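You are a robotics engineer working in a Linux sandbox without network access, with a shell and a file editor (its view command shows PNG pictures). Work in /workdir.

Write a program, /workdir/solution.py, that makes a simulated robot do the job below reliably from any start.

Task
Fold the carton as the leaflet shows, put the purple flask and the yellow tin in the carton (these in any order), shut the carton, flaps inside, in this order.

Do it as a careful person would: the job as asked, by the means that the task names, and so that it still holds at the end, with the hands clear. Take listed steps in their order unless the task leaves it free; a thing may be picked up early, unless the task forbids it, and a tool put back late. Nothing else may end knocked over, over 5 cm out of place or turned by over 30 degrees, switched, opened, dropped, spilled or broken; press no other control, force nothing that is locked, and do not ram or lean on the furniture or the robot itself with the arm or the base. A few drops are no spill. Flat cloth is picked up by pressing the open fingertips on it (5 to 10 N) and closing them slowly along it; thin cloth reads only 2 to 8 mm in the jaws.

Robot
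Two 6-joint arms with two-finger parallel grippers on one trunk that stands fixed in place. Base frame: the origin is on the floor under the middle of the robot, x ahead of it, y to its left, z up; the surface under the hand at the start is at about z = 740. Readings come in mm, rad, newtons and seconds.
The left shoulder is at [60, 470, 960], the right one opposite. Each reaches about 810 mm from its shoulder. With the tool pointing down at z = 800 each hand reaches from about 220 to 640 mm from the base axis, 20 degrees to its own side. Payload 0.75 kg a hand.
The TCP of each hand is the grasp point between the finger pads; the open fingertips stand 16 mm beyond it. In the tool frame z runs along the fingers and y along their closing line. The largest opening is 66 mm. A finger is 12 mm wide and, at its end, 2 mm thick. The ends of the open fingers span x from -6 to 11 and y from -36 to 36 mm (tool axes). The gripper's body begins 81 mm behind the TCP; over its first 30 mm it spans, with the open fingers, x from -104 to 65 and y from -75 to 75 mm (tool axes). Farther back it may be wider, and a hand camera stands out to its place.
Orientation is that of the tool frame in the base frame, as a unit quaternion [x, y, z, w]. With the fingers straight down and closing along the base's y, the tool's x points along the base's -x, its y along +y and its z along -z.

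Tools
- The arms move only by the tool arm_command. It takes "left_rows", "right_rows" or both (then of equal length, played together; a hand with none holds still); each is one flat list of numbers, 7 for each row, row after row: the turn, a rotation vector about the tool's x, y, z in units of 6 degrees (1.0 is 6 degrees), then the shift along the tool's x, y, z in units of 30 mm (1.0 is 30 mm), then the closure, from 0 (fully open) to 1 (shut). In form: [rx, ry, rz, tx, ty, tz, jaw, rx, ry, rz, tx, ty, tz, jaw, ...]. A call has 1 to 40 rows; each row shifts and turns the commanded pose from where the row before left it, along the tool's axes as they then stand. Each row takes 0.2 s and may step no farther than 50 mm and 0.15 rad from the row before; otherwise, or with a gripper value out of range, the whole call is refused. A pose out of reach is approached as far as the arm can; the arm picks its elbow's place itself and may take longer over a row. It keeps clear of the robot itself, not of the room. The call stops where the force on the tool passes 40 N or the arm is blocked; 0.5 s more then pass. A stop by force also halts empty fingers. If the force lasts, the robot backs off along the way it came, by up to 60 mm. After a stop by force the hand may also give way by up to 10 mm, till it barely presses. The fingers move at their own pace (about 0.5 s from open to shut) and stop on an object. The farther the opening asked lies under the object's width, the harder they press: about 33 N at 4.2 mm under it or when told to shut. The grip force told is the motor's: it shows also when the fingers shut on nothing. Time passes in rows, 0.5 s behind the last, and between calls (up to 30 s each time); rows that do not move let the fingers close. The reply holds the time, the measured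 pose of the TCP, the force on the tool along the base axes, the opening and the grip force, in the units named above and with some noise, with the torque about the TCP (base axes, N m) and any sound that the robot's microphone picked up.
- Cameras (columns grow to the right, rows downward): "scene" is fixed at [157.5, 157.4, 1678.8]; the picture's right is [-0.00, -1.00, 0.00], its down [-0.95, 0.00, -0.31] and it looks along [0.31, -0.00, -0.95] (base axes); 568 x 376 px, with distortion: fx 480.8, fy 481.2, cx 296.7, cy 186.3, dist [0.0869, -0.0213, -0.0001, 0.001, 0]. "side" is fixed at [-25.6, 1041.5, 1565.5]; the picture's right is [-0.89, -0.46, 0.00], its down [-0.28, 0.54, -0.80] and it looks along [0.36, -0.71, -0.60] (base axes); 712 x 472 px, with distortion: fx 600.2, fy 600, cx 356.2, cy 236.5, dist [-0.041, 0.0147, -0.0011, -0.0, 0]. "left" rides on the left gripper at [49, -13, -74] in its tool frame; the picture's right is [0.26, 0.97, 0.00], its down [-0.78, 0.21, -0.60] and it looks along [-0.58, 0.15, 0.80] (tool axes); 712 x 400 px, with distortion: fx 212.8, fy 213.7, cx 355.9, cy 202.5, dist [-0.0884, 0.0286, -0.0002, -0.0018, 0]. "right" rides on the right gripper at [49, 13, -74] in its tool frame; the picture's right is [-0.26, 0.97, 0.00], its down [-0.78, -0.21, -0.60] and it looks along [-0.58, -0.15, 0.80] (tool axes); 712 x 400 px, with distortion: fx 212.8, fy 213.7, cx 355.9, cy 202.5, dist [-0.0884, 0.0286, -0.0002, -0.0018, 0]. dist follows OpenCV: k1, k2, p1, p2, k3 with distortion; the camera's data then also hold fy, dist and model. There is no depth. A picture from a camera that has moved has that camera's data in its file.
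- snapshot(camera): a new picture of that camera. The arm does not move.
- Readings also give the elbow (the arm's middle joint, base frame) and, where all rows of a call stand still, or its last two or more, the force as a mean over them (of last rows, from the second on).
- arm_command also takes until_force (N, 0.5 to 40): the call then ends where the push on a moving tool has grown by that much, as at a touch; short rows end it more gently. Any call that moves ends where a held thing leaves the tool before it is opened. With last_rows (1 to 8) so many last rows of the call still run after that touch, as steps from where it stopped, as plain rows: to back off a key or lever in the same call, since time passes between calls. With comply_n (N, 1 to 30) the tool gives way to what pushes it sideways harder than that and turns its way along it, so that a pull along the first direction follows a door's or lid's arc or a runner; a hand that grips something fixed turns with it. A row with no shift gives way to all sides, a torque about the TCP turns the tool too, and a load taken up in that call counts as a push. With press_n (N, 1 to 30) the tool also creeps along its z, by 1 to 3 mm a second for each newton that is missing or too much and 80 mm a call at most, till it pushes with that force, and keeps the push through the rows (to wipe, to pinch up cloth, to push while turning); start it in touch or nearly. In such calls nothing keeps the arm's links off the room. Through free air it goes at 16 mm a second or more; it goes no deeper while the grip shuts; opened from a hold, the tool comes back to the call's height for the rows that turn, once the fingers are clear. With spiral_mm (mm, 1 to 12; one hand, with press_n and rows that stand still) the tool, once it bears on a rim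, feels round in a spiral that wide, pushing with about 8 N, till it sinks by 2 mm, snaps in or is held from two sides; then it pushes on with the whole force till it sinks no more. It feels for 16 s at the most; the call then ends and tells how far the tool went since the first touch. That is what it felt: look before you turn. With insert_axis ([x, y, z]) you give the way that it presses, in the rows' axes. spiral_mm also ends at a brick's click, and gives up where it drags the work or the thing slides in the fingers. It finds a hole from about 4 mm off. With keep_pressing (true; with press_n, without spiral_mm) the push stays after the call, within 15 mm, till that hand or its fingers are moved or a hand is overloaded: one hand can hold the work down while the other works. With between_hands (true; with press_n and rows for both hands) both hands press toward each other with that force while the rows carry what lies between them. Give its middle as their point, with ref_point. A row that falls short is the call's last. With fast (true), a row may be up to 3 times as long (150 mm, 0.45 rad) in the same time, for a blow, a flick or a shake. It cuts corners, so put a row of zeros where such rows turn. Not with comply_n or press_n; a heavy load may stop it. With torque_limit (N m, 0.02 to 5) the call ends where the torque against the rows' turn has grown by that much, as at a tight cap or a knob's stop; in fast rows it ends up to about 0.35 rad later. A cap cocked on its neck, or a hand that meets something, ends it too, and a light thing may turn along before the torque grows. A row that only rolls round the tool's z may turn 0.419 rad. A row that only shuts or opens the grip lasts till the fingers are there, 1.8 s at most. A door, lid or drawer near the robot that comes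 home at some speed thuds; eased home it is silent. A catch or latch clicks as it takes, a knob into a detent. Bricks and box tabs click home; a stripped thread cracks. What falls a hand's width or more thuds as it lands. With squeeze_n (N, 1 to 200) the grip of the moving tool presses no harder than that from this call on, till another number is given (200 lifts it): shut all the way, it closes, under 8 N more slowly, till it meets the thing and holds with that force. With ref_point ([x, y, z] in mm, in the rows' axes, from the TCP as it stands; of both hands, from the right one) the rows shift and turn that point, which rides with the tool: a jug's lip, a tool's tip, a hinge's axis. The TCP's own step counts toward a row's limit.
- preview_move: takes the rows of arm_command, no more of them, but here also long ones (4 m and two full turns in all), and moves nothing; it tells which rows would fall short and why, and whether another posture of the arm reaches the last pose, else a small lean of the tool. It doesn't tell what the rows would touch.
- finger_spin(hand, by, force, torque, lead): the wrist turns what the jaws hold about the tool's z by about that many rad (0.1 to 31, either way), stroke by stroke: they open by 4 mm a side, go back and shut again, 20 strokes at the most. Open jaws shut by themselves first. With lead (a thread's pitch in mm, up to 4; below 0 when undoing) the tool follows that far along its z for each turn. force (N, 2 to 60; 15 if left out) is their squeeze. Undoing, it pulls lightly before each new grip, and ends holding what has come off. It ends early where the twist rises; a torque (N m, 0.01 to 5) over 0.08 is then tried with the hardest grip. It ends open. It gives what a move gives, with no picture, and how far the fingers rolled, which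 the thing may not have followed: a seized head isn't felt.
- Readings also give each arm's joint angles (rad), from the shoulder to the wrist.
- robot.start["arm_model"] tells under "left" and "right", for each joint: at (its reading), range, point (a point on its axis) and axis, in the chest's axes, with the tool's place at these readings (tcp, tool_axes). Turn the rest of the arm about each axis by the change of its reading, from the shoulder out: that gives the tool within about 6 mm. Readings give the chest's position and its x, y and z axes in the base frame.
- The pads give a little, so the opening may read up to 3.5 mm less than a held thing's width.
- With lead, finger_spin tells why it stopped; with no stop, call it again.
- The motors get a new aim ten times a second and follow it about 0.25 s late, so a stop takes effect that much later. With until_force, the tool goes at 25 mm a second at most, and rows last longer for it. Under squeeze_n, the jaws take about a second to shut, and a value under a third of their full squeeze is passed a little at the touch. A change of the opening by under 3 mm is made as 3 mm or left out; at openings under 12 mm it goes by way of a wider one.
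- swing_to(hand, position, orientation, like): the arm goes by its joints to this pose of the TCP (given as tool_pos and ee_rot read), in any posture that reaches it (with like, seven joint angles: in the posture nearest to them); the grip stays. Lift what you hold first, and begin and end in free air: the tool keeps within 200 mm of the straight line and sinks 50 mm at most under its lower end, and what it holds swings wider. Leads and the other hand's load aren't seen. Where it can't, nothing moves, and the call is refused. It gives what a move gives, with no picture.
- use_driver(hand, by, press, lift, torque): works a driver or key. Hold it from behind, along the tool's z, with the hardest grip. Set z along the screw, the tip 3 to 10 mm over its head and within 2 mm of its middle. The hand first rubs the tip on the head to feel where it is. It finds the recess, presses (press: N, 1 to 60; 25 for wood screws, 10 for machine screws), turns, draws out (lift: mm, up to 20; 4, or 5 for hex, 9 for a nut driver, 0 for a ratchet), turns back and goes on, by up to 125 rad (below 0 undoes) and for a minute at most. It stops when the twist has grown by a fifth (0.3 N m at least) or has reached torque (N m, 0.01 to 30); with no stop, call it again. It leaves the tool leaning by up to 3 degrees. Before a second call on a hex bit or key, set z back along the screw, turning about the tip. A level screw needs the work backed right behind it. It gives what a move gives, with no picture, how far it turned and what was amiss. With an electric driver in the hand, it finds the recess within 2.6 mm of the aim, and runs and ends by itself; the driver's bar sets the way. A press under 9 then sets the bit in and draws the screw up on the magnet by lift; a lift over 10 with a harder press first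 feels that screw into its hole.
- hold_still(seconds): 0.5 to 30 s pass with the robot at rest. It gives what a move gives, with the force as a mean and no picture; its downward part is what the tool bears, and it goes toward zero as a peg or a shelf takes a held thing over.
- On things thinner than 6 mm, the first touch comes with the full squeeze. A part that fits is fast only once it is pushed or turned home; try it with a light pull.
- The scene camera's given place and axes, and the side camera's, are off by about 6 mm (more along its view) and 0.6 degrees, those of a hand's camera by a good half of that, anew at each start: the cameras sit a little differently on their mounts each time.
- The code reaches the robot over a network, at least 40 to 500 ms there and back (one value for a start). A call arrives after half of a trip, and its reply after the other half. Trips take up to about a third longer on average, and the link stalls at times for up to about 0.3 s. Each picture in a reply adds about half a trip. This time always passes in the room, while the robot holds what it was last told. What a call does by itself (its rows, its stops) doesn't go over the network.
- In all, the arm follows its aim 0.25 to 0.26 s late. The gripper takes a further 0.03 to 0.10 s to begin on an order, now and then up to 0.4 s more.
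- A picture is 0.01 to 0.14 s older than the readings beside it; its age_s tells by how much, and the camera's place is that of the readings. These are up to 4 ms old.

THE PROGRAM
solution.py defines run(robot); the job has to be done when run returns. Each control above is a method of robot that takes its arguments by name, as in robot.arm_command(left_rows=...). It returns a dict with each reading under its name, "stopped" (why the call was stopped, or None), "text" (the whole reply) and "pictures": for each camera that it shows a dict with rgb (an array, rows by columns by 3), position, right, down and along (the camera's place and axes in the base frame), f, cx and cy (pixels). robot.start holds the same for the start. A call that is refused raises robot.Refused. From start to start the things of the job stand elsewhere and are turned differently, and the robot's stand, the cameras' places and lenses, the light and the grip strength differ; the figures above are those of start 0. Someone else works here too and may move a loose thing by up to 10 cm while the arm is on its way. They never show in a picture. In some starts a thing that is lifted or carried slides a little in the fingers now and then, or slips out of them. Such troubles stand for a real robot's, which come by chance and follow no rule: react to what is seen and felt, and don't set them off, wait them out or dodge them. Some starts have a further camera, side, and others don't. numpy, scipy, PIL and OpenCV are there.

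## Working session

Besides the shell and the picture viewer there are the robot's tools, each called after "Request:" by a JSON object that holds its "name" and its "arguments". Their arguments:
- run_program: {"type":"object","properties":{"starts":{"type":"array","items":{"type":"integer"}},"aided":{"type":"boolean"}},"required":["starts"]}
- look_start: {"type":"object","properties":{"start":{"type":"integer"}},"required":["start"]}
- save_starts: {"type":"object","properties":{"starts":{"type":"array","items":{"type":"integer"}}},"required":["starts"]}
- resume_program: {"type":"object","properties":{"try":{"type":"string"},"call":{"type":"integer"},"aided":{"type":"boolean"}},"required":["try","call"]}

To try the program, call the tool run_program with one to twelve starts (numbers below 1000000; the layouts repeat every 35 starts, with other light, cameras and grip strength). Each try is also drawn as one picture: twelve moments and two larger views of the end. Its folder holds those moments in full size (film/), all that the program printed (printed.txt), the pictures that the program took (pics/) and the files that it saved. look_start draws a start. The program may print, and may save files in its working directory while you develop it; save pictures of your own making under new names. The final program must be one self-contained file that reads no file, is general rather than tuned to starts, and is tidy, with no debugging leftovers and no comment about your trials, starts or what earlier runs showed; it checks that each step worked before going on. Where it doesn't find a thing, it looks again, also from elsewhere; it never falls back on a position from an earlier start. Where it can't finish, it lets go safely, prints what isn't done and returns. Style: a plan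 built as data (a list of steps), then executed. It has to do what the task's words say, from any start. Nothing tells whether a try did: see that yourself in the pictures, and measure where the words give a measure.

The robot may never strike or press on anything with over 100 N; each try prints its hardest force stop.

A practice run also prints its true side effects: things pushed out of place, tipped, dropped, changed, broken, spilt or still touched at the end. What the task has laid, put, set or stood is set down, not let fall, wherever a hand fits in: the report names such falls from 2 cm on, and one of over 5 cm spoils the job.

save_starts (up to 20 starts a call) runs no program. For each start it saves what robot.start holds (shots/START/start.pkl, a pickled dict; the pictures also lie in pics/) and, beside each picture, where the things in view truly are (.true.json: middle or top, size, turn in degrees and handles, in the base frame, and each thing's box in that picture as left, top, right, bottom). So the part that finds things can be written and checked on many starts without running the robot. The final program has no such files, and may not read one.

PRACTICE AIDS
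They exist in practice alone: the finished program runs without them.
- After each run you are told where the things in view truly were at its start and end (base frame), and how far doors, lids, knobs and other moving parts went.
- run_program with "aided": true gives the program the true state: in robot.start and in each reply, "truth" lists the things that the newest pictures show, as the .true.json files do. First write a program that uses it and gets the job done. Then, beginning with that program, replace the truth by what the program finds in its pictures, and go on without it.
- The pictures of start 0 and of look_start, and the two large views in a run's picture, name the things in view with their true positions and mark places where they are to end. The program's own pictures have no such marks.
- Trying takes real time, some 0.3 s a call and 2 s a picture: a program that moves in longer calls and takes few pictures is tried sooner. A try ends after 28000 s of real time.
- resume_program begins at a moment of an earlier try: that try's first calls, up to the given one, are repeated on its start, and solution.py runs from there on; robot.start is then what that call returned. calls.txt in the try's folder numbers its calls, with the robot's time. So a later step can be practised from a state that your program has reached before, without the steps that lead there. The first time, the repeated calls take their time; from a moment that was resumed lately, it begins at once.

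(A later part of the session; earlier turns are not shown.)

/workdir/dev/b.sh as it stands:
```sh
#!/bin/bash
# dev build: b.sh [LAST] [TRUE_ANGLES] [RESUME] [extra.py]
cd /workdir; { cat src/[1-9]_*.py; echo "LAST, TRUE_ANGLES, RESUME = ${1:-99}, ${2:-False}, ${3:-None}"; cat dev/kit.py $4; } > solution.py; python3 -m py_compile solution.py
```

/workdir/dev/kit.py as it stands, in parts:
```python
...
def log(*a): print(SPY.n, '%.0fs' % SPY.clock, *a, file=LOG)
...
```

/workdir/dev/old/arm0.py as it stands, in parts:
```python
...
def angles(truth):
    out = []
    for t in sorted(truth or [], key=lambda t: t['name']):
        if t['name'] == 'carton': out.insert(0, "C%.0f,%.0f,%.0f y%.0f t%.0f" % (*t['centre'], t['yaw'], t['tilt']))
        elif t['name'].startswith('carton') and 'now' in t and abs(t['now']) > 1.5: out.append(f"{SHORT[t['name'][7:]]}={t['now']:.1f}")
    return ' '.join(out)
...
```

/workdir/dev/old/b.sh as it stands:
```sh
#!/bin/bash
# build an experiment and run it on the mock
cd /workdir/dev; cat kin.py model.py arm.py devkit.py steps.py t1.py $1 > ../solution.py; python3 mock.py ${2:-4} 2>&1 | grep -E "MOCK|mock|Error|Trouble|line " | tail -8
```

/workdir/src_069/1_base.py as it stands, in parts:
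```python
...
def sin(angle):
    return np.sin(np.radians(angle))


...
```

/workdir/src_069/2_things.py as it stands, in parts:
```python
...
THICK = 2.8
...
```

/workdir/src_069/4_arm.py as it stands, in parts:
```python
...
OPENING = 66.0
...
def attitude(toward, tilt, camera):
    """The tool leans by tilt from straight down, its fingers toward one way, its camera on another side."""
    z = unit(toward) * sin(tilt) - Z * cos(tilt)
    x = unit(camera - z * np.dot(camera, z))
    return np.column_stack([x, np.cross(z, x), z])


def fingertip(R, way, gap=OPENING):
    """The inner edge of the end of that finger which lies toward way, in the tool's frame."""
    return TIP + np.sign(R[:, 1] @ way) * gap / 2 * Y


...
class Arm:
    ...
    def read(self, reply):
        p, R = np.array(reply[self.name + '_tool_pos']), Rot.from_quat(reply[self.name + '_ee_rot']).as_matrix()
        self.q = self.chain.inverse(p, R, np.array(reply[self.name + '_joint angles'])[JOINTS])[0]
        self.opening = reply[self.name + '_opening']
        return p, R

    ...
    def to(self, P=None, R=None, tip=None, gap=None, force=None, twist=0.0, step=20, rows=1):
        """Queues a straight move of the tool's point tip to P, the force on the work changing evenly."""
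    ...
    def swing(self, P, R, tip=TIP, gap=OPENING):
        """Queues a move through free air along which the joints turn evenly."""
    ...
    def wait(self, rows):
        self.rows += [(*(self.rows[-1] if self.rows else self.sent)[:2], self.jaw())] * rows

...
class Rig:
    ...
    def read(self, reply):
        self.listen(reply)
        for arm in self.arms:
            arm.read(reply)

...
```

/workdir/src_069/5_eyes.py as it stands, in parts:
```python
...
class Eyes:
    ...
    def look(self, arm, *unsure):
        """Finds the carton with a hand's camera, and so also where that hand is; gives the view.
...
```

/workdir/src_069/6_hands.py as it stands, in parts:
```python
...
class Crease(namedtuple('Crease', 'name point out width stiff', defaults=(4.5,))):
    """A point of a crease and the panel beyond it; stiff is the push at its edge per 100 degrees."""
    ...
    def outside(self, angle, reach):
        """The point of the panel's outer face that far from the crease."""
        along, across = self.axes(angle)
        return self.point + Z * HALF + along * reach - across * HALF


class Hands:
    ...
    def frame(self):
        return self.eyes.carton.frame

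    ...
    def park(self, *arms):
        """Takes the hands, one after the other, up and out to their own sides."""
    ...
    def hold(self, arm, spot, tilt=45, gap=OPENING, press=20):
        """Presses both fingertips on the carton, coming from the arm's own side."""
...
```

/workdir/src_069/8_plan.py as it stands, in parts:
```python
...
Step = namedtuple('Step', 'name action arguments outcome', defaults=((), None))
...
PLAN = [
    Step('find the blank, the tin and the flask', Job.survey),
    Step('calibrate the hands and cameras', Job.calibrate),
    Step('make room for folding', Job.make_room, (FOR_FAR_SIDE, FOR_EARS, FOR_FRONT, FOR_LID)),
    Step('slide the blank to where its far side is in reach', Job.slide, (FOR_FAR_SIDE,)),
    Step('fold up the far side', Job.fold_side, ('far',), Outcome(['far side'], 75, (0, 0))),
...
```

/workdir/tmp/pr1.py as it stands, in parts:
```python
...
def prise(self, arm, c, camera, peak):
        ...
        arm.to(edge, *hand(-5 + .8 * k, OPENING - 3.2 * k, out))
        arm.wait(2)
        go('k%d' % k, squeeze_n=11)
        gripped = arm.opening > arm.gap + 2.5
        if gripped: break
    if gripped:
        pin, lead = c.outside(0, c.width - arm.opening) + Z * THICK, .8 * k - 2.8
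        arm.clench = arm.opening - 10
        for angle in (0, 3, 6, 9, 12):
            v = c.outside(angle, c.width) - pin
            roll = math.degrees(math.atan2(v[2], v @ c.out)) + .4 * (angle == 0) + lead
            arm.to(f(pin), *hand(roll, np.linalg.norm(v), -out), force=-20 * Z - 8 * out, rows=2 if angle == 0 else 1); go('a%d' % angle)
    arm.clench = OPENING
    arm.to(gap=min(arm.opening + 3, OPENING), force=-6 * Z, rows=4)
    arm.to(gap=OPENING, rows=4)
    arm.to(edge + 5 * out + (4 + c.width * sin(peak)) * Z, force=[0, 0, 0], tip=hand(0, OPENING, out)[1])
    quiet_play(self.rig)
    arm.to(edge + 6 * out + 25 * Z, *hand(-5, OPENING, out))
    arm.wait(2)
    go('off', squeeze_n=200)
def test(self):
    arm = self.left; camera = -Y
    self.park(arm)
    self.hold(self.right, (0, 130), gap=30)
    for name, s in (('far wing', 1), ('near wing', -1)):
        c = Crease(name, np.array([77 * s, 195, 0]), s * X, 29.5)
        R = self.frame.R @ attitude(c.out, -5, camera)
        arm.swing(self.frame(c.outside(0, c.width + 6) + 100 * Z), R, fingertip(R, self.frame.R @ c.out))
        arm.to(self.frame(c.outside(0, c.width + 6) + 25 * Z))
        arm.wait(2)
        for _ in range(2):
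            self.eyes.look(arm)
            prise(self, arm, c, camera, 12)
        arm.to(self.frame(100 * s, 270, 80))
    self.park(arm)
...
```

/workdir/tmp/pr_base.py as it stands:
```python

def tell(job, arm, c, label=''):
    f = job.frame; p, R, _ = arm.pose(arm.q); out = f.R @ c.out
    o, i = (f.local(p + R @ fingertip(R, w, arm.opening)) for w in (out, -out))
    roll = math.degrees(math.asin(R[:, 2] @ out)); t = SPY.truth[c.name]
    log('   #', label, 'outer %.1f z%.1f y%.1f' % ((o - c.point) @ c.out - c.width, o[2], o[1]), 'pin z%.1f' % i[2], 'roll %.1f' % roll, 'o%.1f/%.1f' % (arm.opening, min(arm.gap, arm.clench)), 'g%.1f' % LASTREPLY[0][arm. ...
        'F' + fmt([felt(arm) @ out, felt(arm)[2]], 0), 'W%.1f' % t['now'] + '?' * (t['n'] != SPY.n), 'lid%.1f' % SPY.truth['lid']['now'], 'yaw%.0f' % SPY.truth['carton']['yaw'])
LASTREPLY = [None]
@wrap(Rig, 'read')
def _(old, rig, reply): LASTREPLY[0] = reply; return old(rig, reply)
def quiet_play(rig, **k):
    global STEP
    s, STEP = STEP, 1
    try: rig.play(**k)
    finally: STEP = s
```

```bash
cd /workdir; cut -d' ' -f3- runs/070_start13/log.txt | cut -c1-130 | grep -v "^ *l(" | head -70; cut -d' ' -f3- runs/071_start7/log.txt | cut -c1-130 | grep -v "^ *l(" | head -70
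```

```text
STEP 15 test
  r(-1 130 48) e(-1 -0 -2) F(-1 -3 3) o29.9/30  carton=356,-39,742,0,0 pflask=540,156,753,179,0 ytin=529,-230,753,-19,0 inner=98 t
  look right (358.4 -35.2 0.2) err(2.4 3.8 0.2) 102/1 tw(-0.2 -0.8 -1.8)
  look left (358.4 -36.0 0.3) err(2.4 4.0 0.3) 84/0 tw(-0.6 0.7 -1.9)
   # down outer 3.2 z-0.9 y194.8 pin z4.8 roll -5.0 o65.5/66.0 g0.1 F(-1 -1) W0.3 lid0.1 yaw0
   # in outer -1.3 z-0.6 y196.3 pin z5.1 roll -5.0 o66.0/66.0 g0.0 F(-5 -1) W0.3 lid0.2 yaw0
   # press outer -1.5 z-0.9 y196.3 pin z4.8 roll -5.0 o66.0/66.0 g0.0 F(-5 -15) W0.1 lid0.2 yaw0
   # k1 outer -1.6 z-0.9 y196.6 pin z3.9 roll -4.3 o64.2/62.8 g3.9 F(-4 -16) W0.2 lid0.1 yaw0
   # k2 outer -2.5 z-1.0 y197.3 pin z3.1 roll -3.8 o60.6/59.6 g4.3 F(-2 -18) W0.2 lid0.2 yaw0
   # k3 outer -3.1 z-0.9 y197.7 pin z2.1 roll -2.9 o58.0/56.4 g8.3 F(-2 -17) W0.5 lid0.1 yaw1
   # k4 outer -3.1 z-0.6 y197.7 pin z2.0 roll -2.6 o58.0/53.2 g10.5 F(-0 -20) W1.0 lid0.2 yaw1
   # a0 outer -3.4 z0.1 y197.5 pin z2.3 roll -2.2 o57.7/48.0 g9.4 F(-7 -17) W1.8 lid0.2 yaw1
   # a3 outer -3.6 z1.1 y197.6 pin z2.3 roll -1.2 o57.7/48.0 g9.7 F(-6 -19) W3.8 lid0.2 yaw1
   # a6 outer -3.8 z2.5 y197.8 pin z2.3 roll 0.3 o57.7/48.0 g9.2 F(-6 -19) W6.5 lid0.2 yaw1
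   # a9 outer -4.1 z4.2 y197.7 pin z2.1 roll 2.0 o57.5/48.0 g10.1 F(-7 -18) W10.0 lid0.2 yaw1
   # a12 outer -4.3 z5.3 y197.7 pin z2.2 roll 3.1 o57.5/48.0 g9.1 F(-5 -21) W12.1 lid0.2 yaw1
   # off outer 5.4 z25.1 y194.1 pin z30.9 roll -5.1 o66.0/66.0 g0.1 F(-0 1) W0.3 lid0.2 yaw1
  look left (357.6 -36.7 1.1) err(2.6 4.3 0.1) 87/0 tw(-0.4 0.6 -1.7)
   # down outer 3.0 z-0.9 y195.9 pin z5.0 roll -5.1 o65.8/66.0 g0.0 F(-0 -2) W0.3 lid0.2 yaw1
   # in outer -0.3 z-0.5 y196.3 pin z5.1 roll -4.8 o66.0/66.0 g0.1 F(-5 -1) W0.3 lid0.2 yaw1
   # press outer -0.3 z-0.8 y196.4 pin z4.8 roll -4.9 o66.0/66.0 g0.1 F(-6 -15) W0.2 lid0.2 yaw1
   # k1 outer -0.3 z-0.7 y196.3 pin z4.1 roll -4.3 o64.2/62.8 g4.4 F(-4 -17) W0.2 lid0.2 yaw1
   # k2 outer -1.2 z-0.6 y196.7 pin z2.9 roll -3.3 o61.1/59.6 g4.0 F(-4 -16) W0.2 lid0.2 yaw1
   # k3 outer -1.7 z-0.3 y197.2 pin z2.3 roll -2.6 o57.7/56.4 g2.8 F(-4 -17) W0.8 lid0.2 yaw1
   # k4 outer -1.8 z0.0 y197.2 pin z2.3 roll -2.3 o57.5/53.2 g9.5 F(-1 -20) W1.4 lid0.2 yaw1
   # a0 outer -2.0 z0.2 y197.4 pin z2.4 roll -2.2 o57.5/47.5 g10.3 F(-7 -19) W1.8 lid0.2 yaw1
   # a3 outer -1.9 z1.1 y197.3 pin z2.3 roll -1.2 o57.5/47.5 g8.8 F(-7 -20) W3.6 lid0.2 yaw1
   # a6 outer -2.5 z2.9 y197.2 pin z2.3 roll 0.7 o57.2/47.5 g9.4 F(-7 -19) W7.3 lid0.2 yaw1
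   # a9 outer -2.6 z3.9 y197.3 pin z2.2 roll 1.7 o57.2/47.5 g9.4 F(-6 -21) W9.4 lid0.2 yaw1
   # a12 outer -2.9 z5.9 y197.5 pin z2.2 roll 3.7 o56.9/47.5 g8.8 F(-8 -18) W13.1 lid0.2 yaw1
   # off outer 7.2 z23.8 y194.0 pin z29.5 roll -5.0 o66.0/66.0 g0.1 F(0 -1) W0.3 lid0.2 yaw1
  look left (357.5 -36.3 1.5) err(2.5 4.7 0.5) 61/0 tw(0.1 -0.4 0.5)
   # down outer 5.5 z0.7 y195.9 pin z6.4 roll -5.0 o66.0/66.0 g0.1 F(-1 -7) W0.3 lid0.2 yaw1
   # in outer 3.8 z0.9 y195.1 pin z6.4 roll -4.8 o66.0/66.0 g0.4 F(-8 -11) W0.3 lid0.2 yaw1
   # press outer 2.9 z0.7 y195.2 pin z6.3 roll -4.9 o66.0/66.0 g0.0 F(-6 -20) W0.3 lid0.2 yaw1
   # k1 outer 3.1 z0.7 y195.2 pin z5.5 roll -4.3 o64.2/62.8 g3.6 F(-6 -18) W0.3 lid0.2 yaw1
   # k2 outer 3.1 z0.5 y195.1 pin z3.7 roll -3.1 o60.3/59.6 g5.4 F(-7 -21) W0.3 lid0.2 yaw1
   # k3 outer 1.4 z0.6 y195.1 pin z3.1 roll -2.6 o55.9/56.4 g0.0 F(-5 -20) W0.4 lid0.2 yaw1
   # k4 outer -0.8 z1.3 y195.1 pin z3.3 roll -2.2 o53.8/53.2 g2.9 F(-4 -21) W1.3 lid0.2 yaw1
   # k5 outer -1.1 z1.6 y195.1 pin z3.3 roll -1.8 o53.6/50.0 g13.2 F(-2 -19) W2.1 lid0.2 yaw1
   # a0 outer -0.9 z2.1 y194.7 pin z3.6 roll -1.6 o53.3/43.6 g12.6 F(-7 -20) W2.7 lid0.2 yaw1
   # a3 outer -1.0 z2.9 y194.7 pin z3.3 roll -0.4 o52.8/43.6 g10.9 F(-8 -21) W4.7 lid0.2 yaw1
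   # a6 outer -1.3 z4.2 y195.1 pin z3.4 roll 0.9 o52.8/43.6 g10.3 F(-6 -18) W7.2 lid0.3 yaw1
   # a9 outer -1.5 z5.6 y195.0 pin z3.2 roll 2.5 o52.5/43.6 g10.1 F(-6 -17) W9.9 lid0.3 yaw1
   # a12 outer -1.6 z7.4 y194.9 pin z3.5 roll 4.3 o52.5/43.6 g8.8 F(-6 -17) W13.1 lid0.3 yaw1
   # off outer 4.4 z24.2 y194.4 pin z30.0 roll -5.0 o66.0/66.0 g0.1 F(1 1) W0.6 lid0.3 yaw1
  look left (357.6 -36.4 1.3) err(1.6 5.6 0.3) 59/0 tw(0.3 -0.2 0.5)
   # down outer 3.5 z0.9 y195.4 pin z6.8 roll -5.1 o66.0/66.0 g0.1 F(0 -7) W0.6 lid0.2 yaw1
   # in outer 1.7 z1.1 y194.7 pin z6.7 roll -4.9 o66.0/66.0 g0.2 F(-7 -10) W0.6 lid0.2 yaw1
   # press outer 1.4 z0.8 y194.6 pin z6.4 roll -4.9 o66.0/66.0 g0.4 F(-6 -21) W0.6 lid0.2 yaw1
   # k1 outer 1.2 z0.9 y194.8 pin z5.7 roll -4.3 o63.7/62.8 g2.7 F(-5 -20) W0.6 lid0.2 yaw1
   # k2 outer 1.2 z0.7 y194.9 pin z4.1 roll -3.3 o60.3/59.6 g3.3 F(-5 -20) W0.6 lid0.2 yaw1
   # k3 outer 1.1 z0.6 y194.8 pin z3.3 roll -2.7 o58.2/56.4 g3.1 F(-4 -19) W0.6 lid0.2 yaw1
   # k4 outer -1.2 z1.2 y194.7 pin z3.4 roll -2.3 o55.4/53.2 g4.6 F(-3 -20) W1.4 lid0.2 yaw1
   # k5 outer -1.3 z1.5 y194.7 pin z3.4 roll -1.9 o55.4/50.0 g9.4 F(-1 -18) W2.0 lid0.2 yaw1
   # a0 outer -1.4 z1.9 y194.7 pin z3.6 roll -1.7 o55.1/45.4 g8.4 F(-6 -19) W2.6 lid0.2 yaw1
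   # a3 outer -1.6 z3.2 y194.9 pin z3.4 roll -0.2 o53.8/45.4 g10.0 F(-8 -22) W5.1 lid0.3 yaw1
   # a6 outer -1.6 z4.6 y194.6 pin z3.4 roll 1.3 o53.8/45.4 g9.4 F(-7 -18) W7.9 lid0.3 yaw1
   # a9 outer -1.8 z5.8 y194.7 pin z3.3 roll 2.6 o53.6/45.4 g9.0 F(-7 -19) W10.5 lid0.3 yaw1
   # a12 outer -2.2 z7.4 y194.8 pin z3.3 roll 4.4 o53.3/45.4 g9.7 F(-7 -19) W13.6 lid0.3 yaw1
   # off outer 4.1 z24.4 y195.3 pin z29.9 roll -5.0 o63.7/66.0 g0.0 F(1 3) W0.7 lid0.3 yaw1
  r(-0 129 3) e(-3 -3 -0) F(1 2 -21) o29.9/30   PEAK32
  >> ok to 16
  >> END carton=356,-41,742,1,0 pflask=540,156,753,179,0 ytin=529,-230,753,-19,0 inner=98 top=80 front=89 ffear=90 nbear=88 fbear=
STEP 15 test
  r(-0 131 50) e(-0 1 0) F(-2 -3 2) o30.0/30  carton=363,-39,742,2,0 pflask=525,-210,753,163,0 ytin=536,-94,753,51,0 fbear=89 fsid
  look right (361.4 -42.5 1.0) err(-1.6 -3.5 -1.0) 98/1 tw(-0.2 -0.5 -1.3)
  look left (362.1 -40.4 1.3) err(-0.9 -1.4 -0.7) 81/1 tw(-1.1 -0.1 -0.4)
   # down outer 4.1 z-1.1 y196.3 pin z4.7 roll -5.1 o65.3/66.0 g0.0 F(0 -3) W0.2 lid0.1 yaw1
   # in outer -0.6 z-0.9 y196.1 pin z5.2 roll -5.3 o65.9/66.0 g1.0 F(-3 -5) W0.3 lid0.2 yaw2
   # press outer -0.6 z-1.2 y196.0 pin z4.8 roll -5.2 o65.9/66.0 g1.2 F(-4 -18) W0.1 lid0.1 yaw2
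   # k1 outer -1.3 z-0.9 y196.2 pin z3.9 roll -4.3 o65.1/62.8 g3.9 F(-4 -16) W0.3 lid0.2 yaw2
   # k2 outer -2.2 z-1.1 y197.1 pin z2.9 roll -3.8 o61.6/59.6 g2.3 F(-2 -18) W0.2 lid0.1 yaw2
   # k3 outer -3.0 z-1.2 y197.8 pin z2.2 roll -3.3 o57.8/56.4 g2.5 F(-1 -20) W0.2 lid0.1 yaw2
   # k4 outer -3.2 z-0.8 y197.9 pin z1.7 roll -2.6 o55.9/53.2 g6.0 F(-0 -20) W0.9 lid0.2 yaw2
   # a0 outer -3.4 z-0.7 y198.0 pin z1.8 roll -2.6 o55.9/45.9 g9.8 F(-6 -19) W1.0 lid0.2 yaw2
   # a3 outer -3.9 z0.5 y197.9 pin z1.8 roll -1.4 o55.6/45.9 g9.6 F(-6 -19) W3.4 lid0.2 yaw2
   # a6 outer -3.9 z1.7 y198.2 pin z1.7 roll 0.0 o55.6/45.9 g9.9 F(-6 -20) W5.9 lid0.2 yaw2
   # a9 outer -4.4 z2.7 y198.1 pin z1.5 roll 1.2 o55.6/45.9 g9.7 F(-4 -23) W8.5 lid0.2 yaw3
   # a12 outer -4.5 z4.7 y198.1 pin z1.6 roll 3.2 o55.4/45.9 g8.7 F(-5 -20) W11.9 lid0.2 yaw3
   # off outer 6.9 z26.3 y194.5 pin z31.8 roll -4.9 o65.3/66.0 g0.0 F(-1 -0) W0.4 lid0.2 yaw3
  look left (362.0 -40.2 2.2) err(-1.0 -1.2 -0.8) 81/0 tw(-1.0 0.1 -0.3)
   # down outer 3.8 z-1.1 y195.7 pin z4.7 roll -5.2 o64.8/66.0 g0.0 F(-0 -3) W0.4 lid0.2 yaw3
   # in outer -0.8 z-0.9 y195.5 pin z5.1 roll -5.2 o65.9/66.0 g1.1 F(-4 -3) W0.3 lid0.2 yaw3
   # press outer -0.8 z-1.2 y195.5 pin z4.6 roll -5.0 o65.9/66.0 g1.4 F(-5 -15) W0.2 lid0.2 yaw3
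   # k1 outer -0.9 z-1.0 y196.2 pin z4.1 roll -4.5 o65.1/62.8 g3.7 F(-3 -18) W0.3 lid0.2 yaw3
   # k2 outer -2.0 z-1.5 y196.8 pin z2.5 roll -3.7 o61.8/59.6 g4.3 F(-3 -16) W0.2 lid0.1 yaw3
   # k3 outer -2.8 z-0.9 y197.8 pin z2.2 roll -3.1 o57.5/56.4 g3.3 F(-2 -19) W0.2 lid0.1 yaw3
   # k4 outer -2.8 z-0.7 y197.7 pin z2.0 roll -2.7 o57.2/53.2 g7.8 F(-0 -19) W0.7 lid0.1 yaw3
   # a0 outer -3.3 z-0.4 y198.1 pin z2.1 roll -2.5 o57.0/47.2 g9.6 F(-6 -20) W1.2 lid0.2 yaw4
   # a3 outer -3.6 z0.5 y198.3 pin z1.7 roll -1.3 o57.0/47.2 g9.2 F(-7 -18) W3.4 lid0.2 yaw4
   # a6 outer -3.6 z1.7 y198.1 pin z1.8 roll -0.1 o57.0/47.2 g9.8 F(-5 -22) W5.7 lid0.2 yaw4
   # a9 outer -4.1 z3.3 y198.2 pin z1.8 roll 1.5 o56.7/47.2 g10.8 F(-5 -21) W8.9 lid0.2 yaw4
   # a12 outer -4.2 z5.0 y198.1 pin z1.9 roll 3.2 o56.7/47.2 g9.4 F(-5 -22) W12.1 lid0.2 yaw4
   # off outer 7.8 z25.7 y194.0 pin z31.3 roll -4.8 o65.9/66.0 g0.0 F(-0 -1) W0.4 lid0.2 yaw4
  look left (361.9 -41.7 2.9) err(-2.1 -2.7 -1.1) 63/0 tw(0.0 0.2 0.1)
   # down outer 5.1 z-0.2 y195.1 pin z5.6 roll -5.1 o65.9/66.0 g0.0 F(-0 -4) W0.3 lid0.2 yaw4
   # in outer -0.1 z-0.3 y196.1 pin z5.5 roll -5.1 o65.9/66.0 g0.0 F(-4 -5) W0.3 lid0.2 yaw4
   # press outer -0.0 z-0.5 y196.1 pin z5.1 roll -4.8 o65.9/66.0 g0.0 F(-4 -18) W0.1 lid0.2 yaw4
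   # k1 outer 0.2 z-0.4 y196.3 pin z4.4 roll -4.3 o63.7/62.8 g0.9 F(-3 -15) W0.1 lid0.2 yaw4
   # k2 outer 0.1 z-0.2 y196.2 pin z3.5 roll -3.5 o60.5/59.6 g2.1 F(-3 -15) W0.1 lid0.2 yaw4
   # k3 outer -0.2 z-0.6 y196.3 pin z2.1 roll -2.7 o57.5/56.4 g1.8 F(-4 -19) W0.3 lid0.2 yaw4
   # k4 outer -0.5 z-0.0 y196.2 pin z2.1 roll -2.1 o57.2/53.2 g7.8 F(-2 -19) W1.3 lid0.2 yaw4
   # a0 outer -0.7 z0.1 y196.3 pin z2.1 roll -2.0 o57.0/47.2 g9.4 F(-8 -20) W1.6 lid0.2 yaw4
   # a3 outer -0.7 z1.2 y196.1 pin z2.2 roll -1.0 o57.0/47.2 g10.1 F(-7 -18) W3.2 lid0.2 yaw4
   # a6 outer -0.4 z2.6 y196.4 pin z2.1 roll 0.5 o57.0/47.2 g8.9 F(-7 -18) W6.4 lid0.2 yaw4
   # a9 outer -1.1 z4.3 y196.3 pin z2.1 roll 2.2 o56.7/47.2 g9.6 F(-7 -20) W9.7 lid0.3 yaw4
   # a12 outer -1.3 z5.7 y196.5 pin z2.1 roll 3.7 o56.7/47.2 g9.0 F(-7 -18) W12.5 lid0.3 yaw4
   # off outer 4.2 z26.1 y194.6 pin z32.1 roll -5.2 o65.9/66.0 g0.0 F(1 -1) W0.7 lid0.2 yaw3
  look left (362.0 -42.1 2.8) err(-1.0 -3.1 -0.2) 60/0 tw(0.0 0.1 0.1)
   # down outer 3.3 z-0.3 y196.4 pin z5.4 roll -5.0 o65.9/66.0 g0.1 F(1 -4) W0.7 lid0.2 yaw3
   # in outer 0.2 z-0.4 y195.9 pin z5.3 roll -5.0 o65.9/66.0 g0.0 F(-4 -5) W0.6 lid0.2 yaw3
   # press outer 0.1 z-0.5 y195.9 pin z5.1 roll -4.9 o65.9/66.0 g0.1 F(-4 -17) W0.4 lid0.2 yaw3
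   # k1 outer -0.1 z-0.5 y195.9 pin z4.1 roll -4.1 o64.0/62.8 g1.3 F(-4 -20) W0.4 lid0.2 yaw3
   # k2 outer -0.0 z-0.6 y195.9 pin z2.9 roll -3.3 o61.0/59.6 g1.2 F(-4 -19) W0.4 lid0.2 yaw3
   # k3 outer -0.0 z-0.5 y195.9 pin z2.2 roll -2.7 o57.0/56.4 g2.4 F(-3 -17) W0.5 lid0.2 yaw3
   # k4 outer -0.2 z-0.2 y195.9 pin z2.0 roll -2.2 o57.0/53.2 g8.3 F(-2 -17) W1.0 lid0.2 yaw3
   # a0 outer -0.4 z0.1 y196.0 pin z2.1 roll -2.1 o56.7/47.0 g9.6 F(-8 -19) W1.5 lid0.2 yaw3
   # a3 outer -0.6 z1.1 y195.9 pin z2.2 roll -1.0 o56.7/47.0 g9.8 F(-7 -19) W3.6 lid0.2 yaw3
   # a6 outer -0.5 z2.7 y196.1 pin z2.1 roll 0.6 o56.7/47.0 g9.4 F(-7 -19) W6.7 lid0.2 yaw3
   # a9 outer -0.9 z4.2 y196.1 pin z2.0 roll 2.2 o56.4/47.0 g9.4 F(-7 -18) W9.7 lid0.2 yaw3
   # a12 outer -1.2 z5.7 y196.1 pin z2.2 roll 3.6 o56.4/47.0 g9.8 F(-7 -18) W12.4 lid0.3 yaw3
   # off outer 4.1 z26.4 y195.2 pin z32.3 roll -5.2 o65.9/66.0 g0.0 F(1 -2) W0.6 lid0.2 yaw3
  r(-1 129 2) e(-4 -1 -0) F(3 3 -21) o30.0/30   
  >> ok to 16
  >> END carton=364,-40,742,3,0 pflask=525,-210,753,163,0 ytin=536,-94,753,51,0 fbear=89 fside=88 nbear=90 nside=88 front=89 ffear
```

```bash
cd /workdir; sed -e 's/for angle in (0, 3, 6, 9, 12):/for angle in (0, 6, 12, 18, 24, 30):/; s/rows=2 if angle == 0 else 1/rows=2/; s/for _ in range(2):/for _ in range(1):/; s/camera, 12)/camera, 30)/' tmp/pr1.py > tmp/pr2.py; dev/b.sh 15 False "('069',15)" tmp/pr2.py
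```

```text
(no output)
```

Request:
{"name": "resume_program", "arguments": {"try": "069_start13", "call": 210, "aided": true}}

```text
start 13: the program ran to its end; ended at 748 s after 39 calls; force stops 0; side effects: none; picture: runs/072_start13/film.png
truly, at the start (base frame, mm): carton middle [298.0, -48.0, 741.0], turned 6.0 degrees; purple flask middle [490.0, 155.0, 753.0], turned 147.0 degrees; carton inside top [298.0, -46.0, 743.0], turned 6.0 degrees; yellow tin middle [498.0, -147.0, 753.0], turned -19.0 degrees; carton inner wall middle [312.0, -185.0, 741.0], turned to 0.0 degrees (shut 90.0, open 0.0); carton wall top middle [310.0, -163.0, 741.0], turned to 0.0 degrees (shut 90.0, open 0.0); carton front wall middle [307.0, -141.0, 741.0], turned to -0.0 degrees (shut 90.0, open 0.0); carton right front ear middle [407.0, -132.0, 741.0], turned to 0.0 degrees (shut 90.0, open 0.0); carton back wall middle [289.0, 45.0, 741.0], turned to -0.0 degrees (shut 90.0, open 0.0); carton lid middle [280.0, 132.0, 741.0], turned to 0.0 degrees (shut 90.0, open 0.0); battery cell middle [351.0, -372.0, 752.0], turned -90.0 degrees; carton left back ear middle [189.0, 34.0, 741.0], turned to 0.0 degrees (shut 90.0, open 0.0); carton right back ear middle [388.0, 54.0, 741.0], turned to 0.0 degrees (shut 90.0, open 0.0); carton left lid wing middle [189.0, 126.0, 741.0], turned to 0.0 degrees (shut 90.0, open 0.0); carton right lid wing middle [370.0, 144.0, 741.0], turned to 0.0 degrees (shut 90.0, open 0.0); carton left front ear middle [208.0, -152.0, 741.0], turned to 0.0 degrees (shut 90.0, open 0.0)
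truly, at the end (base frame, mm): carton middle [355.0, -42.0, 742.0], turned 1.0 degrees; purple flask middle [540.0, 156.0, 753.0], turned 179.0 degrees; carton inside top [355.0, -40.0, 743.0], turned 1.0 degrees; yellow tin middle [529.0, -230.0, 753.0], turned -19.0 degrees; orange roller middle [322.0, -440.0, 755.0], turned -180.0 degrees; orange roller middle [376.0, -440.0, 755.0], turned 0.0 degrees; battery cell middle [351.0, -372.0, 752.0], turned -90.0 degrees; orange roller middle [434.0, -440.0, 755.0], turned -180.0 degrees; brass pinion middle [225.0, -510.0, 750.0], turned 90.0 degrees; blue gear middle [225.0, -445.0, 750.0], turned 90.0 degrees; parts board middle [405.0, -400.0, 743.0], turned -90.0 degrees; turntable base middle [389.0, -595.0, 764.0], turned -90.0 degrees; purple t-shirt middle [384.0, 609.0, 758.0], its own corners (two of the hem, then the upper outer ends) [[167.0, 724.0, 742.0], [217.0, 427.0, 742.0], [482.0, 364.0, 743.0], [499.0, 753.0, 748.0]], the middle of its top edge [551.0, 617.0, 747.0], 34% lying open; large gear middle [225.0, -365.0, 752.0], turned 90.0 degrees; orange roller middle [490.0, -440.0, 755.0], turned -180.0 degrees; battery cell middle [461.0, -372.0, 752.0], turned -90.0 degrees
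truly, parts that move: carton inner wall turns from 90 (shut) to 0 (open) degrees: 0 at the start, 0 to 98.4 on the way, 98.3 at the end; carton wall top turns from 90 (shut) to 0 (open) degrees: 0 at the start, 0 to 80.5 on the way, 80.5 at the end; carton front wall turns from 90 (shut) to 0 (open) degrees: -0 at the start, -0 to 89.3 on the way, 89.3 at the end; carton right front ear turns from 90 (shut) to 0 (open) degrees: 0 at the start, 0 to 0 on the way, 0 at the end; carton back wall turns from 90 (shut) to 0 (open) degrees: -0 at the start, -0.2 to 0.1 on the way, -0.2 at the end; carton lid turns from 90 (shut) to 0 (open) degrees: 0 at the start, -0.1 to 0.3 on the way, 0.2 at the end; carton left back ear turns from 90 (shut) to 0 (open) degrees: 0 at the start, 0 to 88.4 on the way, 88.3 at the end; carton right back ear turns from 90 (shut) to 0 (open) degrees: 0 at the start, 0 to 90.8 on the way, 90.7 at the end
ok to 16
END carton=355,-42,742,1,0 pflask=540,156,753,179,0 ytin=529,-230,753,-19,0 inner=98 top=80 front=89 ffear=90 nbear=88 fbear=91 nfear=90 fside=88 nside=88
```

```bash
cd /workdir; cut -d' ' -f3- runs/072_start13/log.txt | cut -c1-130 | grep "#"
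```

```text
   # down outer 3.1 z-1.0 y195.0 pin z4.6 roll -4.9 o65.5/66.0 g0.1 F(-1 -1) W0.3 lid0.1 yaw0
   # in outer -0.6 z-0.7 y195.9 pin z5.0 roll -5.0 o66.0/66.0 g0.1 F(-5 -2) W0.3 lid0.2 yaw0
   # press outer -0.9 z-1.1 y196.2 pin z4.6 roll -5.0 o66.0/66.0 g0.2 F(-5 -15) W0.1 lid0.1 yaw0
   # k1 outer -1.4 z-1.0 y196.3 pin z3.8 roll -4.3 o64.2/62.8 g3.9 F(-5 -15) W0.2 lid0.1 yaw0
   # k2 outer -2.4 z-1.0 y196.9 pin z2.7 roll -3.5 o60.6/59.6 g3.7 F(-4 -15) W0.2 lid0.1 yaw0
   # k3 outer -2.8 z-0.8 y197.5 pin z2.1 roll -2.9 o57.7/56.4 g8.4 F(-3 -17) W0.4 lid0.1 yaw0
   # k4 outer -2.8 z-0.7 y197.4 pin z1.9 roll -2.6 o57.7/53.2 g9.6 F(-0 -20) W0.9 lid0.1 yaw0
   # a0 outer -3.2 z-0.3 y197.5 pin z2.0 roll -2.2 o57.7/47.7 g9.4 F(-7 -17) W1.7 lid0.2 yaw1
   # a6 outer -3.6 z2.1 y197.6 pin z2.0 roll 0.1 o57.5/47.7 g8.9 F(-6 -19) W6.4 lid0.2 yaw1
   # a12 outer -4.2 z5.5 y197.8 pin z2.0 roll 3.5 o57.2/47.7 g9.5 F(-7 -17) W12.9 lid0.2 yaw1
   # a18 outer -12.1 z7.0 y197.4 pin z1.9 roll 5.9 o49.4/47.7 g0.0 F(-3 -21) W0.5 lid0.2 yaw1
   # a24 outer -12.9 z9.5 y197.5 pin z2.1 roll 8.8 o48.9/47.7 g0.0 F(-3 -22) W0.5 lid0.2 yaw1
   # a30 outer -13.6 z12.1 y197.9 pin z1.9 roll 12.1 o48.9/47.7 g0.0 F(-4 -19) W0.5 lid0.2 yaw1
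   # off outer 6.2 z25.4 y193.9 pin z31.0 roll -4.9 o65.8/66.0 g0.1 F(-0 -0) W0.5 lid0.2 yaw1
   # down outer 4.4 z0.6 y196.0 pin z6.3 roll -5.0 o65.8/66.0 g0.5 F(0 -6) W0.2 lid0.2 yaw1
   # in outer 2.1 z0.6 y195.2 pin z6.1 roll -4.8 o66.0/66.0 g0.6 F(-7 -9) W0.2 lid0.2 yaw1
   # press outer 1.4 z0.2 y195.2 pin z5.9 roll -4.9 o66.0/66.0 g1.0 F(-5 -19) W0.2 lid0.1 yaw1
   # k1 outer 1.3 z0.5 y195.0 pin z5.0 roll -4.1 o63.7/62.8 g2.6 F(-5 -20) W0.2 lid0.2 yaw1
   # k2 outer 1.4 z0.3 y195.2 pin z4.1 roll -3.5 o60.3/59.6 g3.3 F(-4 -18) W0.2 lid0.2 yaw1
   # k3 outer 0.7 z0.4 y195.2 pin z3.0 roll -2.6 o57.5/56.4 g3.8 F(-4 -19) W0.3 lid0.2 yaw1
   # k4 outer -0.6 z0.9 y195.1 pin z3.0 roll -2.1 o56.2/53.2 g8.4 F(-3 -21) W1.4 lid0.2 yaw1
   # a0 outer -0.7 z1.1 y195.0 pin z3.2 roll -2.1 o56.2/46.2 g9.1 F(-8 -22) W1.5 lid0.2 yaw1
   # a6 outer -0.9 z3.3 y194.9 pin z3.0 roll 0.3 o55.9/46.2 g9.3 F(-7 -18) W5.9 lid0.2 yaw1
   # a12 outer -1.3 z6.7 y195.1 pin z3.2 roll 3.6 o55.6/46.2 g9.7 F(-7 -18) W12.2 lid0.3 yaw1
   # a18 outer -9.8 z8.5 y194.5 pin z3.1 roll 6.5 o47.3/46.2 g0.1 F(-4 -17) W0.6 lid0.2 yaw1
   # a24 outer -10.7 z10.6 y194.3 pin z3.1 roll 9.1 o47.1/46.2 g0.0 F(-3 -14) W0.6 lid0.2 yaw1
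   # a30 outer -11.1 z13.4 y194.2 pin z3.5 roll 12.3 o46.8/46.2 g0.1 F(-4 -16) W0.6 lid0.2 yaw1
   # off outer 5.5 z25.1 y194.0 pin z30.7 roll -4.9 o65.8/66.0 g0.0 F(0 0) W0.7 lid0.2 yaw1
```

```bash
cd /workdir; cat > tmp/pr3.py <<'E'
exec(open('/workdir/tmp/pr_base.py').read())
def prise(self, arm, c, camera, angles, squeeze=11, A=8, down=20):
    log('   # ---', c.name, 'squeeze', squeeze, 'A', A, 'down', down)
    f, out = self.frame, self.frame.R @ c.out
    edge = f(c.outside(0, c.width))
    def go(label='', **k):
        quiet_play(self.rig, **k)
        if label: tell(self, arm, c, label)
    def hand(roll, gap, way):
        R = f.R @ attitude(c.out, roll, camera)
        return R, fingertip(R, way, gap), gap
    arm.to(edge + 5 * out + 8 * Z, *hand(-5, OPENING, out))
    arm.to(edge + 5 * out, step=4)
    arm.to(force=-4 * Z)
    arm.to(edge, force=-4 * Z - 4 * out, step=2)
    arm.to(force=-18 * Z - 4 * out); go('press')
    for k in range(1, 9):
        arm.to(edge, *hand(-5 + .8 * k, OPENING - 3.2 * k, out))
        arm.wait(2)
        go(squeeze_n=min(squeeze, 11))
        gripped = arm.opening > arm.gap + 2.5
        if gripped: break
    if gripped:
        pin, lead = c.outside(0, c.width - arm.opening) + Z * THICK, .8 * k - 2.8
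        arm.clench = arm.opening - 10
        for angle in angles:
            v = c.outside(angle, c.width) - pin
            roll = math.degrees(math.atan2(v[2], v @ c.out)) + .4 * (angle == 0) + lead
            arm.to(f(pin), *hand(roll, np.linalg.norm(v), -out), force=-down * Z - A * out, rows=2 if angle == 0 else 1); go('a%d' % angle, squeeze_n=squeeze)
            if arm.opening < arm.clench + 3 and angle < 20: break
    arm.clench = OPENING
    arm.to(gap=min(arm.opening + 3, OPENING), force=-6 * Z, rows=4)
    arm.to(gap=OPENING, rows=4)
    arm.to(edge + 5 * out + (4 + c.width * sin(angles[-1])) * Z, force=[0, 0, 0], tip=hand(0, OPENING, out)[1])
    quiet_play(self.rig)
    arm.to(edge + 6 * out + 25 * Z, *hand(-5, OPENING, out))
    arm.wait(2)
    go(squeeze_n=200)
def test(self):
    arm = self.left; camera = -Y
    self.park(arm)
    self.hold(self.right, (0, 130), gap=30)
    for name, s in (('far wing', 1), ('near wing', -1)):
        c = Crease(name, np.array([77 * s, 195, 0]), s * X, 29.5)
        R = self.frame.R @ attitude(c.out, -5, camera)
        arm.swing(self.frame(c.outside(0, c.width + 6) + 100 * Z), R, fingertip(R, self.frame.R @ c.out))
        arm.to(self.frame(c.outside(0, c.width + 6) + 25 * Z))
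        arm.wait(2)
        for kw in TESTS[s]:
            self.eyes.look(arm)
            prise(self, arm, c, camera, **kw)
        arm.to(self.frame(100 * s, 270, 80))
    self.park(arm)
PLAN[15] = Step('test', test)
small, big = range(0, 15, 2), [0, 4, 8, 10, 12, 14, 16, 18, 20, 23, 26, 30]
TESTS = {1: [dict(angles=small, squeeze=5, A=3), dict(angles=small, squeeze=8, A=4), dict(angles=big, squeeze=15, A=8, down=24)], -1: [dict(angles=big), dict(angles=big, squeeze=14, A=10, down=22)]}
E
dev/b.sh 15 False "('069',15)" tmp/pr3.py
```

```text
(no output)
```

Request:
{"name": "resume_program", "arguments": {"try": "069_start13", "call": 210, "aided": true}}

```text
start 13: the program ran to its end; ended at 955 s after 175 calls; force stops 1, the hardest at 42 N; side effects: none; picture: runs/073_start13/film.png
truly, at the start (base frame, mm): carton middle [298.0, -48.0, 741.0], turned 6.0 degrees; purple flask middle [490.0, 155.0, 753.0], turned 147.0 degrees; carton inside top [298.0, -46.0, 743.0], turned 6.0 degrees; yellow tin middle [498.0, -147.0, 753.0], turned -19.0 degrees; carton inner wall middle [312.0, -185.0, 741.0], turned to 0.0 degrees (shut 90.0, open 0.0); carton wall top middle [310.0, -163.0, 741.0], turned to 0.0 degrees (shut 90.0, open 0.0); carton front wall middle [307.0, -141.0, 741.0], turned to -0.0 degrees (shut 90.0, open 0.0); carton right front ear middle [407.0, -132.0, 741.0], turned to 0.0 degrees (shut 90.0, open 0.0); carton back wall middle [289.0, 45.0, 741.0], turned to -0.0 degrees (shut 90.0, open 0.0); carton lid middle [280.0, 132.0, 741.0], turned to 0.0 degrees (shut 90.0, open 0.0); battery cell middle [351.0, -372.0, 752.0], turned -90.0 degrees; carton left back ear middle [189.0, 34.0, 741.0], turned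 to 0.0 degrees (shut 90.0, open 0.0); carton right back ear middle [388.0, 54.0, 741.0], turned to 0.0 degrees (shut 90.0, open 0.0); carton left lid wing middle [189.0, 126.0, 741.0], turned to 0.0 degrees (shut 90.0, open 0.0); carton right lid wing middle [370.0, 144.0, 741.0], turned to 0.0 degrees (shut 90.0, open 0.0); carton left front ear middle [208.0, -152.0, 741.0], turned to 0.0 degrees (shut 90.0, open 0.0)
truly, at the end (base frame, mm): carton middle [361.0, -44.0, 742.0], turned 3.0 degrees; purple flask middle [540.0, 156.0, 753.0], turned 179.0 degrees; carton inside top [360.0, -42.0, 743.0], turned 3.0 degrees; yellow tin middle [529.0, -230.0, 753.0], turned -19.0 degrees; orange roller middle [322.0, -440.0, 755.0], turned -180.0 degrees; orange roller middle [376.0, -440.0, 755.0], turned 0.0 degrees; battery cell middle [351.0, -372.0, 752.0], turned -90.0 degrees; orange roller middle [434.0, -440.0, 755.0], turned -180.0 degrees; brass pinion middle [225.0, -510.0, 750.0], turned 90.0 degrees; blue gear middle [225.0, -445.0, 750.0], turned 90.0 degrees; parts board middle [405.0, -400.0, 743.0], turned -90.0 degrees; turntable base middle [389.0, -595.0, 764.0], turned -90.0 degrees; purple t-shirt middle [384.0, 609.0, 758.0], its own corners (two of the hem, then the upper outer ends) [[167.0, 724.0, 742.0], [217.0, 427.0, 742.0], [482.0, 364.0, 743.0], [499.0, 753.0, 748.0]], the middle of its top edge [551.0, 617.0, 747.0], 34% lying open; large gear middle [225.0, -365.0, 752.0], turned 90.0 degrees; orange roller middle [490.0, -440.0, 755.0], turned -180.0 degrees; battery cell middle [461.0, -372.0, 752.0], turned -90.0 degrees
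truly, parts that move: carton inner wall turns from 90 (shut) to 0 (open) degrees: 0 at the start, 0 to 98.4 on the way, 98.1 at the end; carton wall top turns from 90 (shut) to 0 (open) degrees: 0 at the start, 0 to 80.7 on the way, 80.7 at the end; carton front wall turns from 90 (shut) to 0 (open) degrees: -0 at the start, -0 to 89.3 on the way, 89.3 at the end; carton right front ear turns from 90 (shut) to 0 (open) degrees: 0 at the start, 0 to 0 on the way, 0 at the end; carton back wall turns from 90 (shut) to 0 (open) degrees: -0 at the start, -0.3 to 0.1 on the way, -0.2 at the end; carton lid turns from 90 (shut) to 0 (open) degrees: 0 at the start, -0.1 to 0.3 on the way, 0.2 at the end; carton left back ear turns from 90 (shut) to 0 (open) degrees: 0 at the start, 0 to 88.4 on the way, 88.2 at the end; carton right back ear turns from 90 (shut) to 0 (open) degrees: 0 at the start, 0 to 90.8 on the way, 90.6 at the end
Trouble with "test": a move was cut short: stopped in row 2 (left hand): the force on the tool passed its limit at 42 N (the readings are from after the stop); the commanded pose is now the measured one
ok to 16
END carton=361,-44,742,3,0 pflask=540,156,753,179,0 ytin=529,-230,753,-19,0 inner=98 top=81 front=89 ffear=90 nbear=88 fbear=91 nwing=21 fwing=3 nfear=90 fside=88 nside=88
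```

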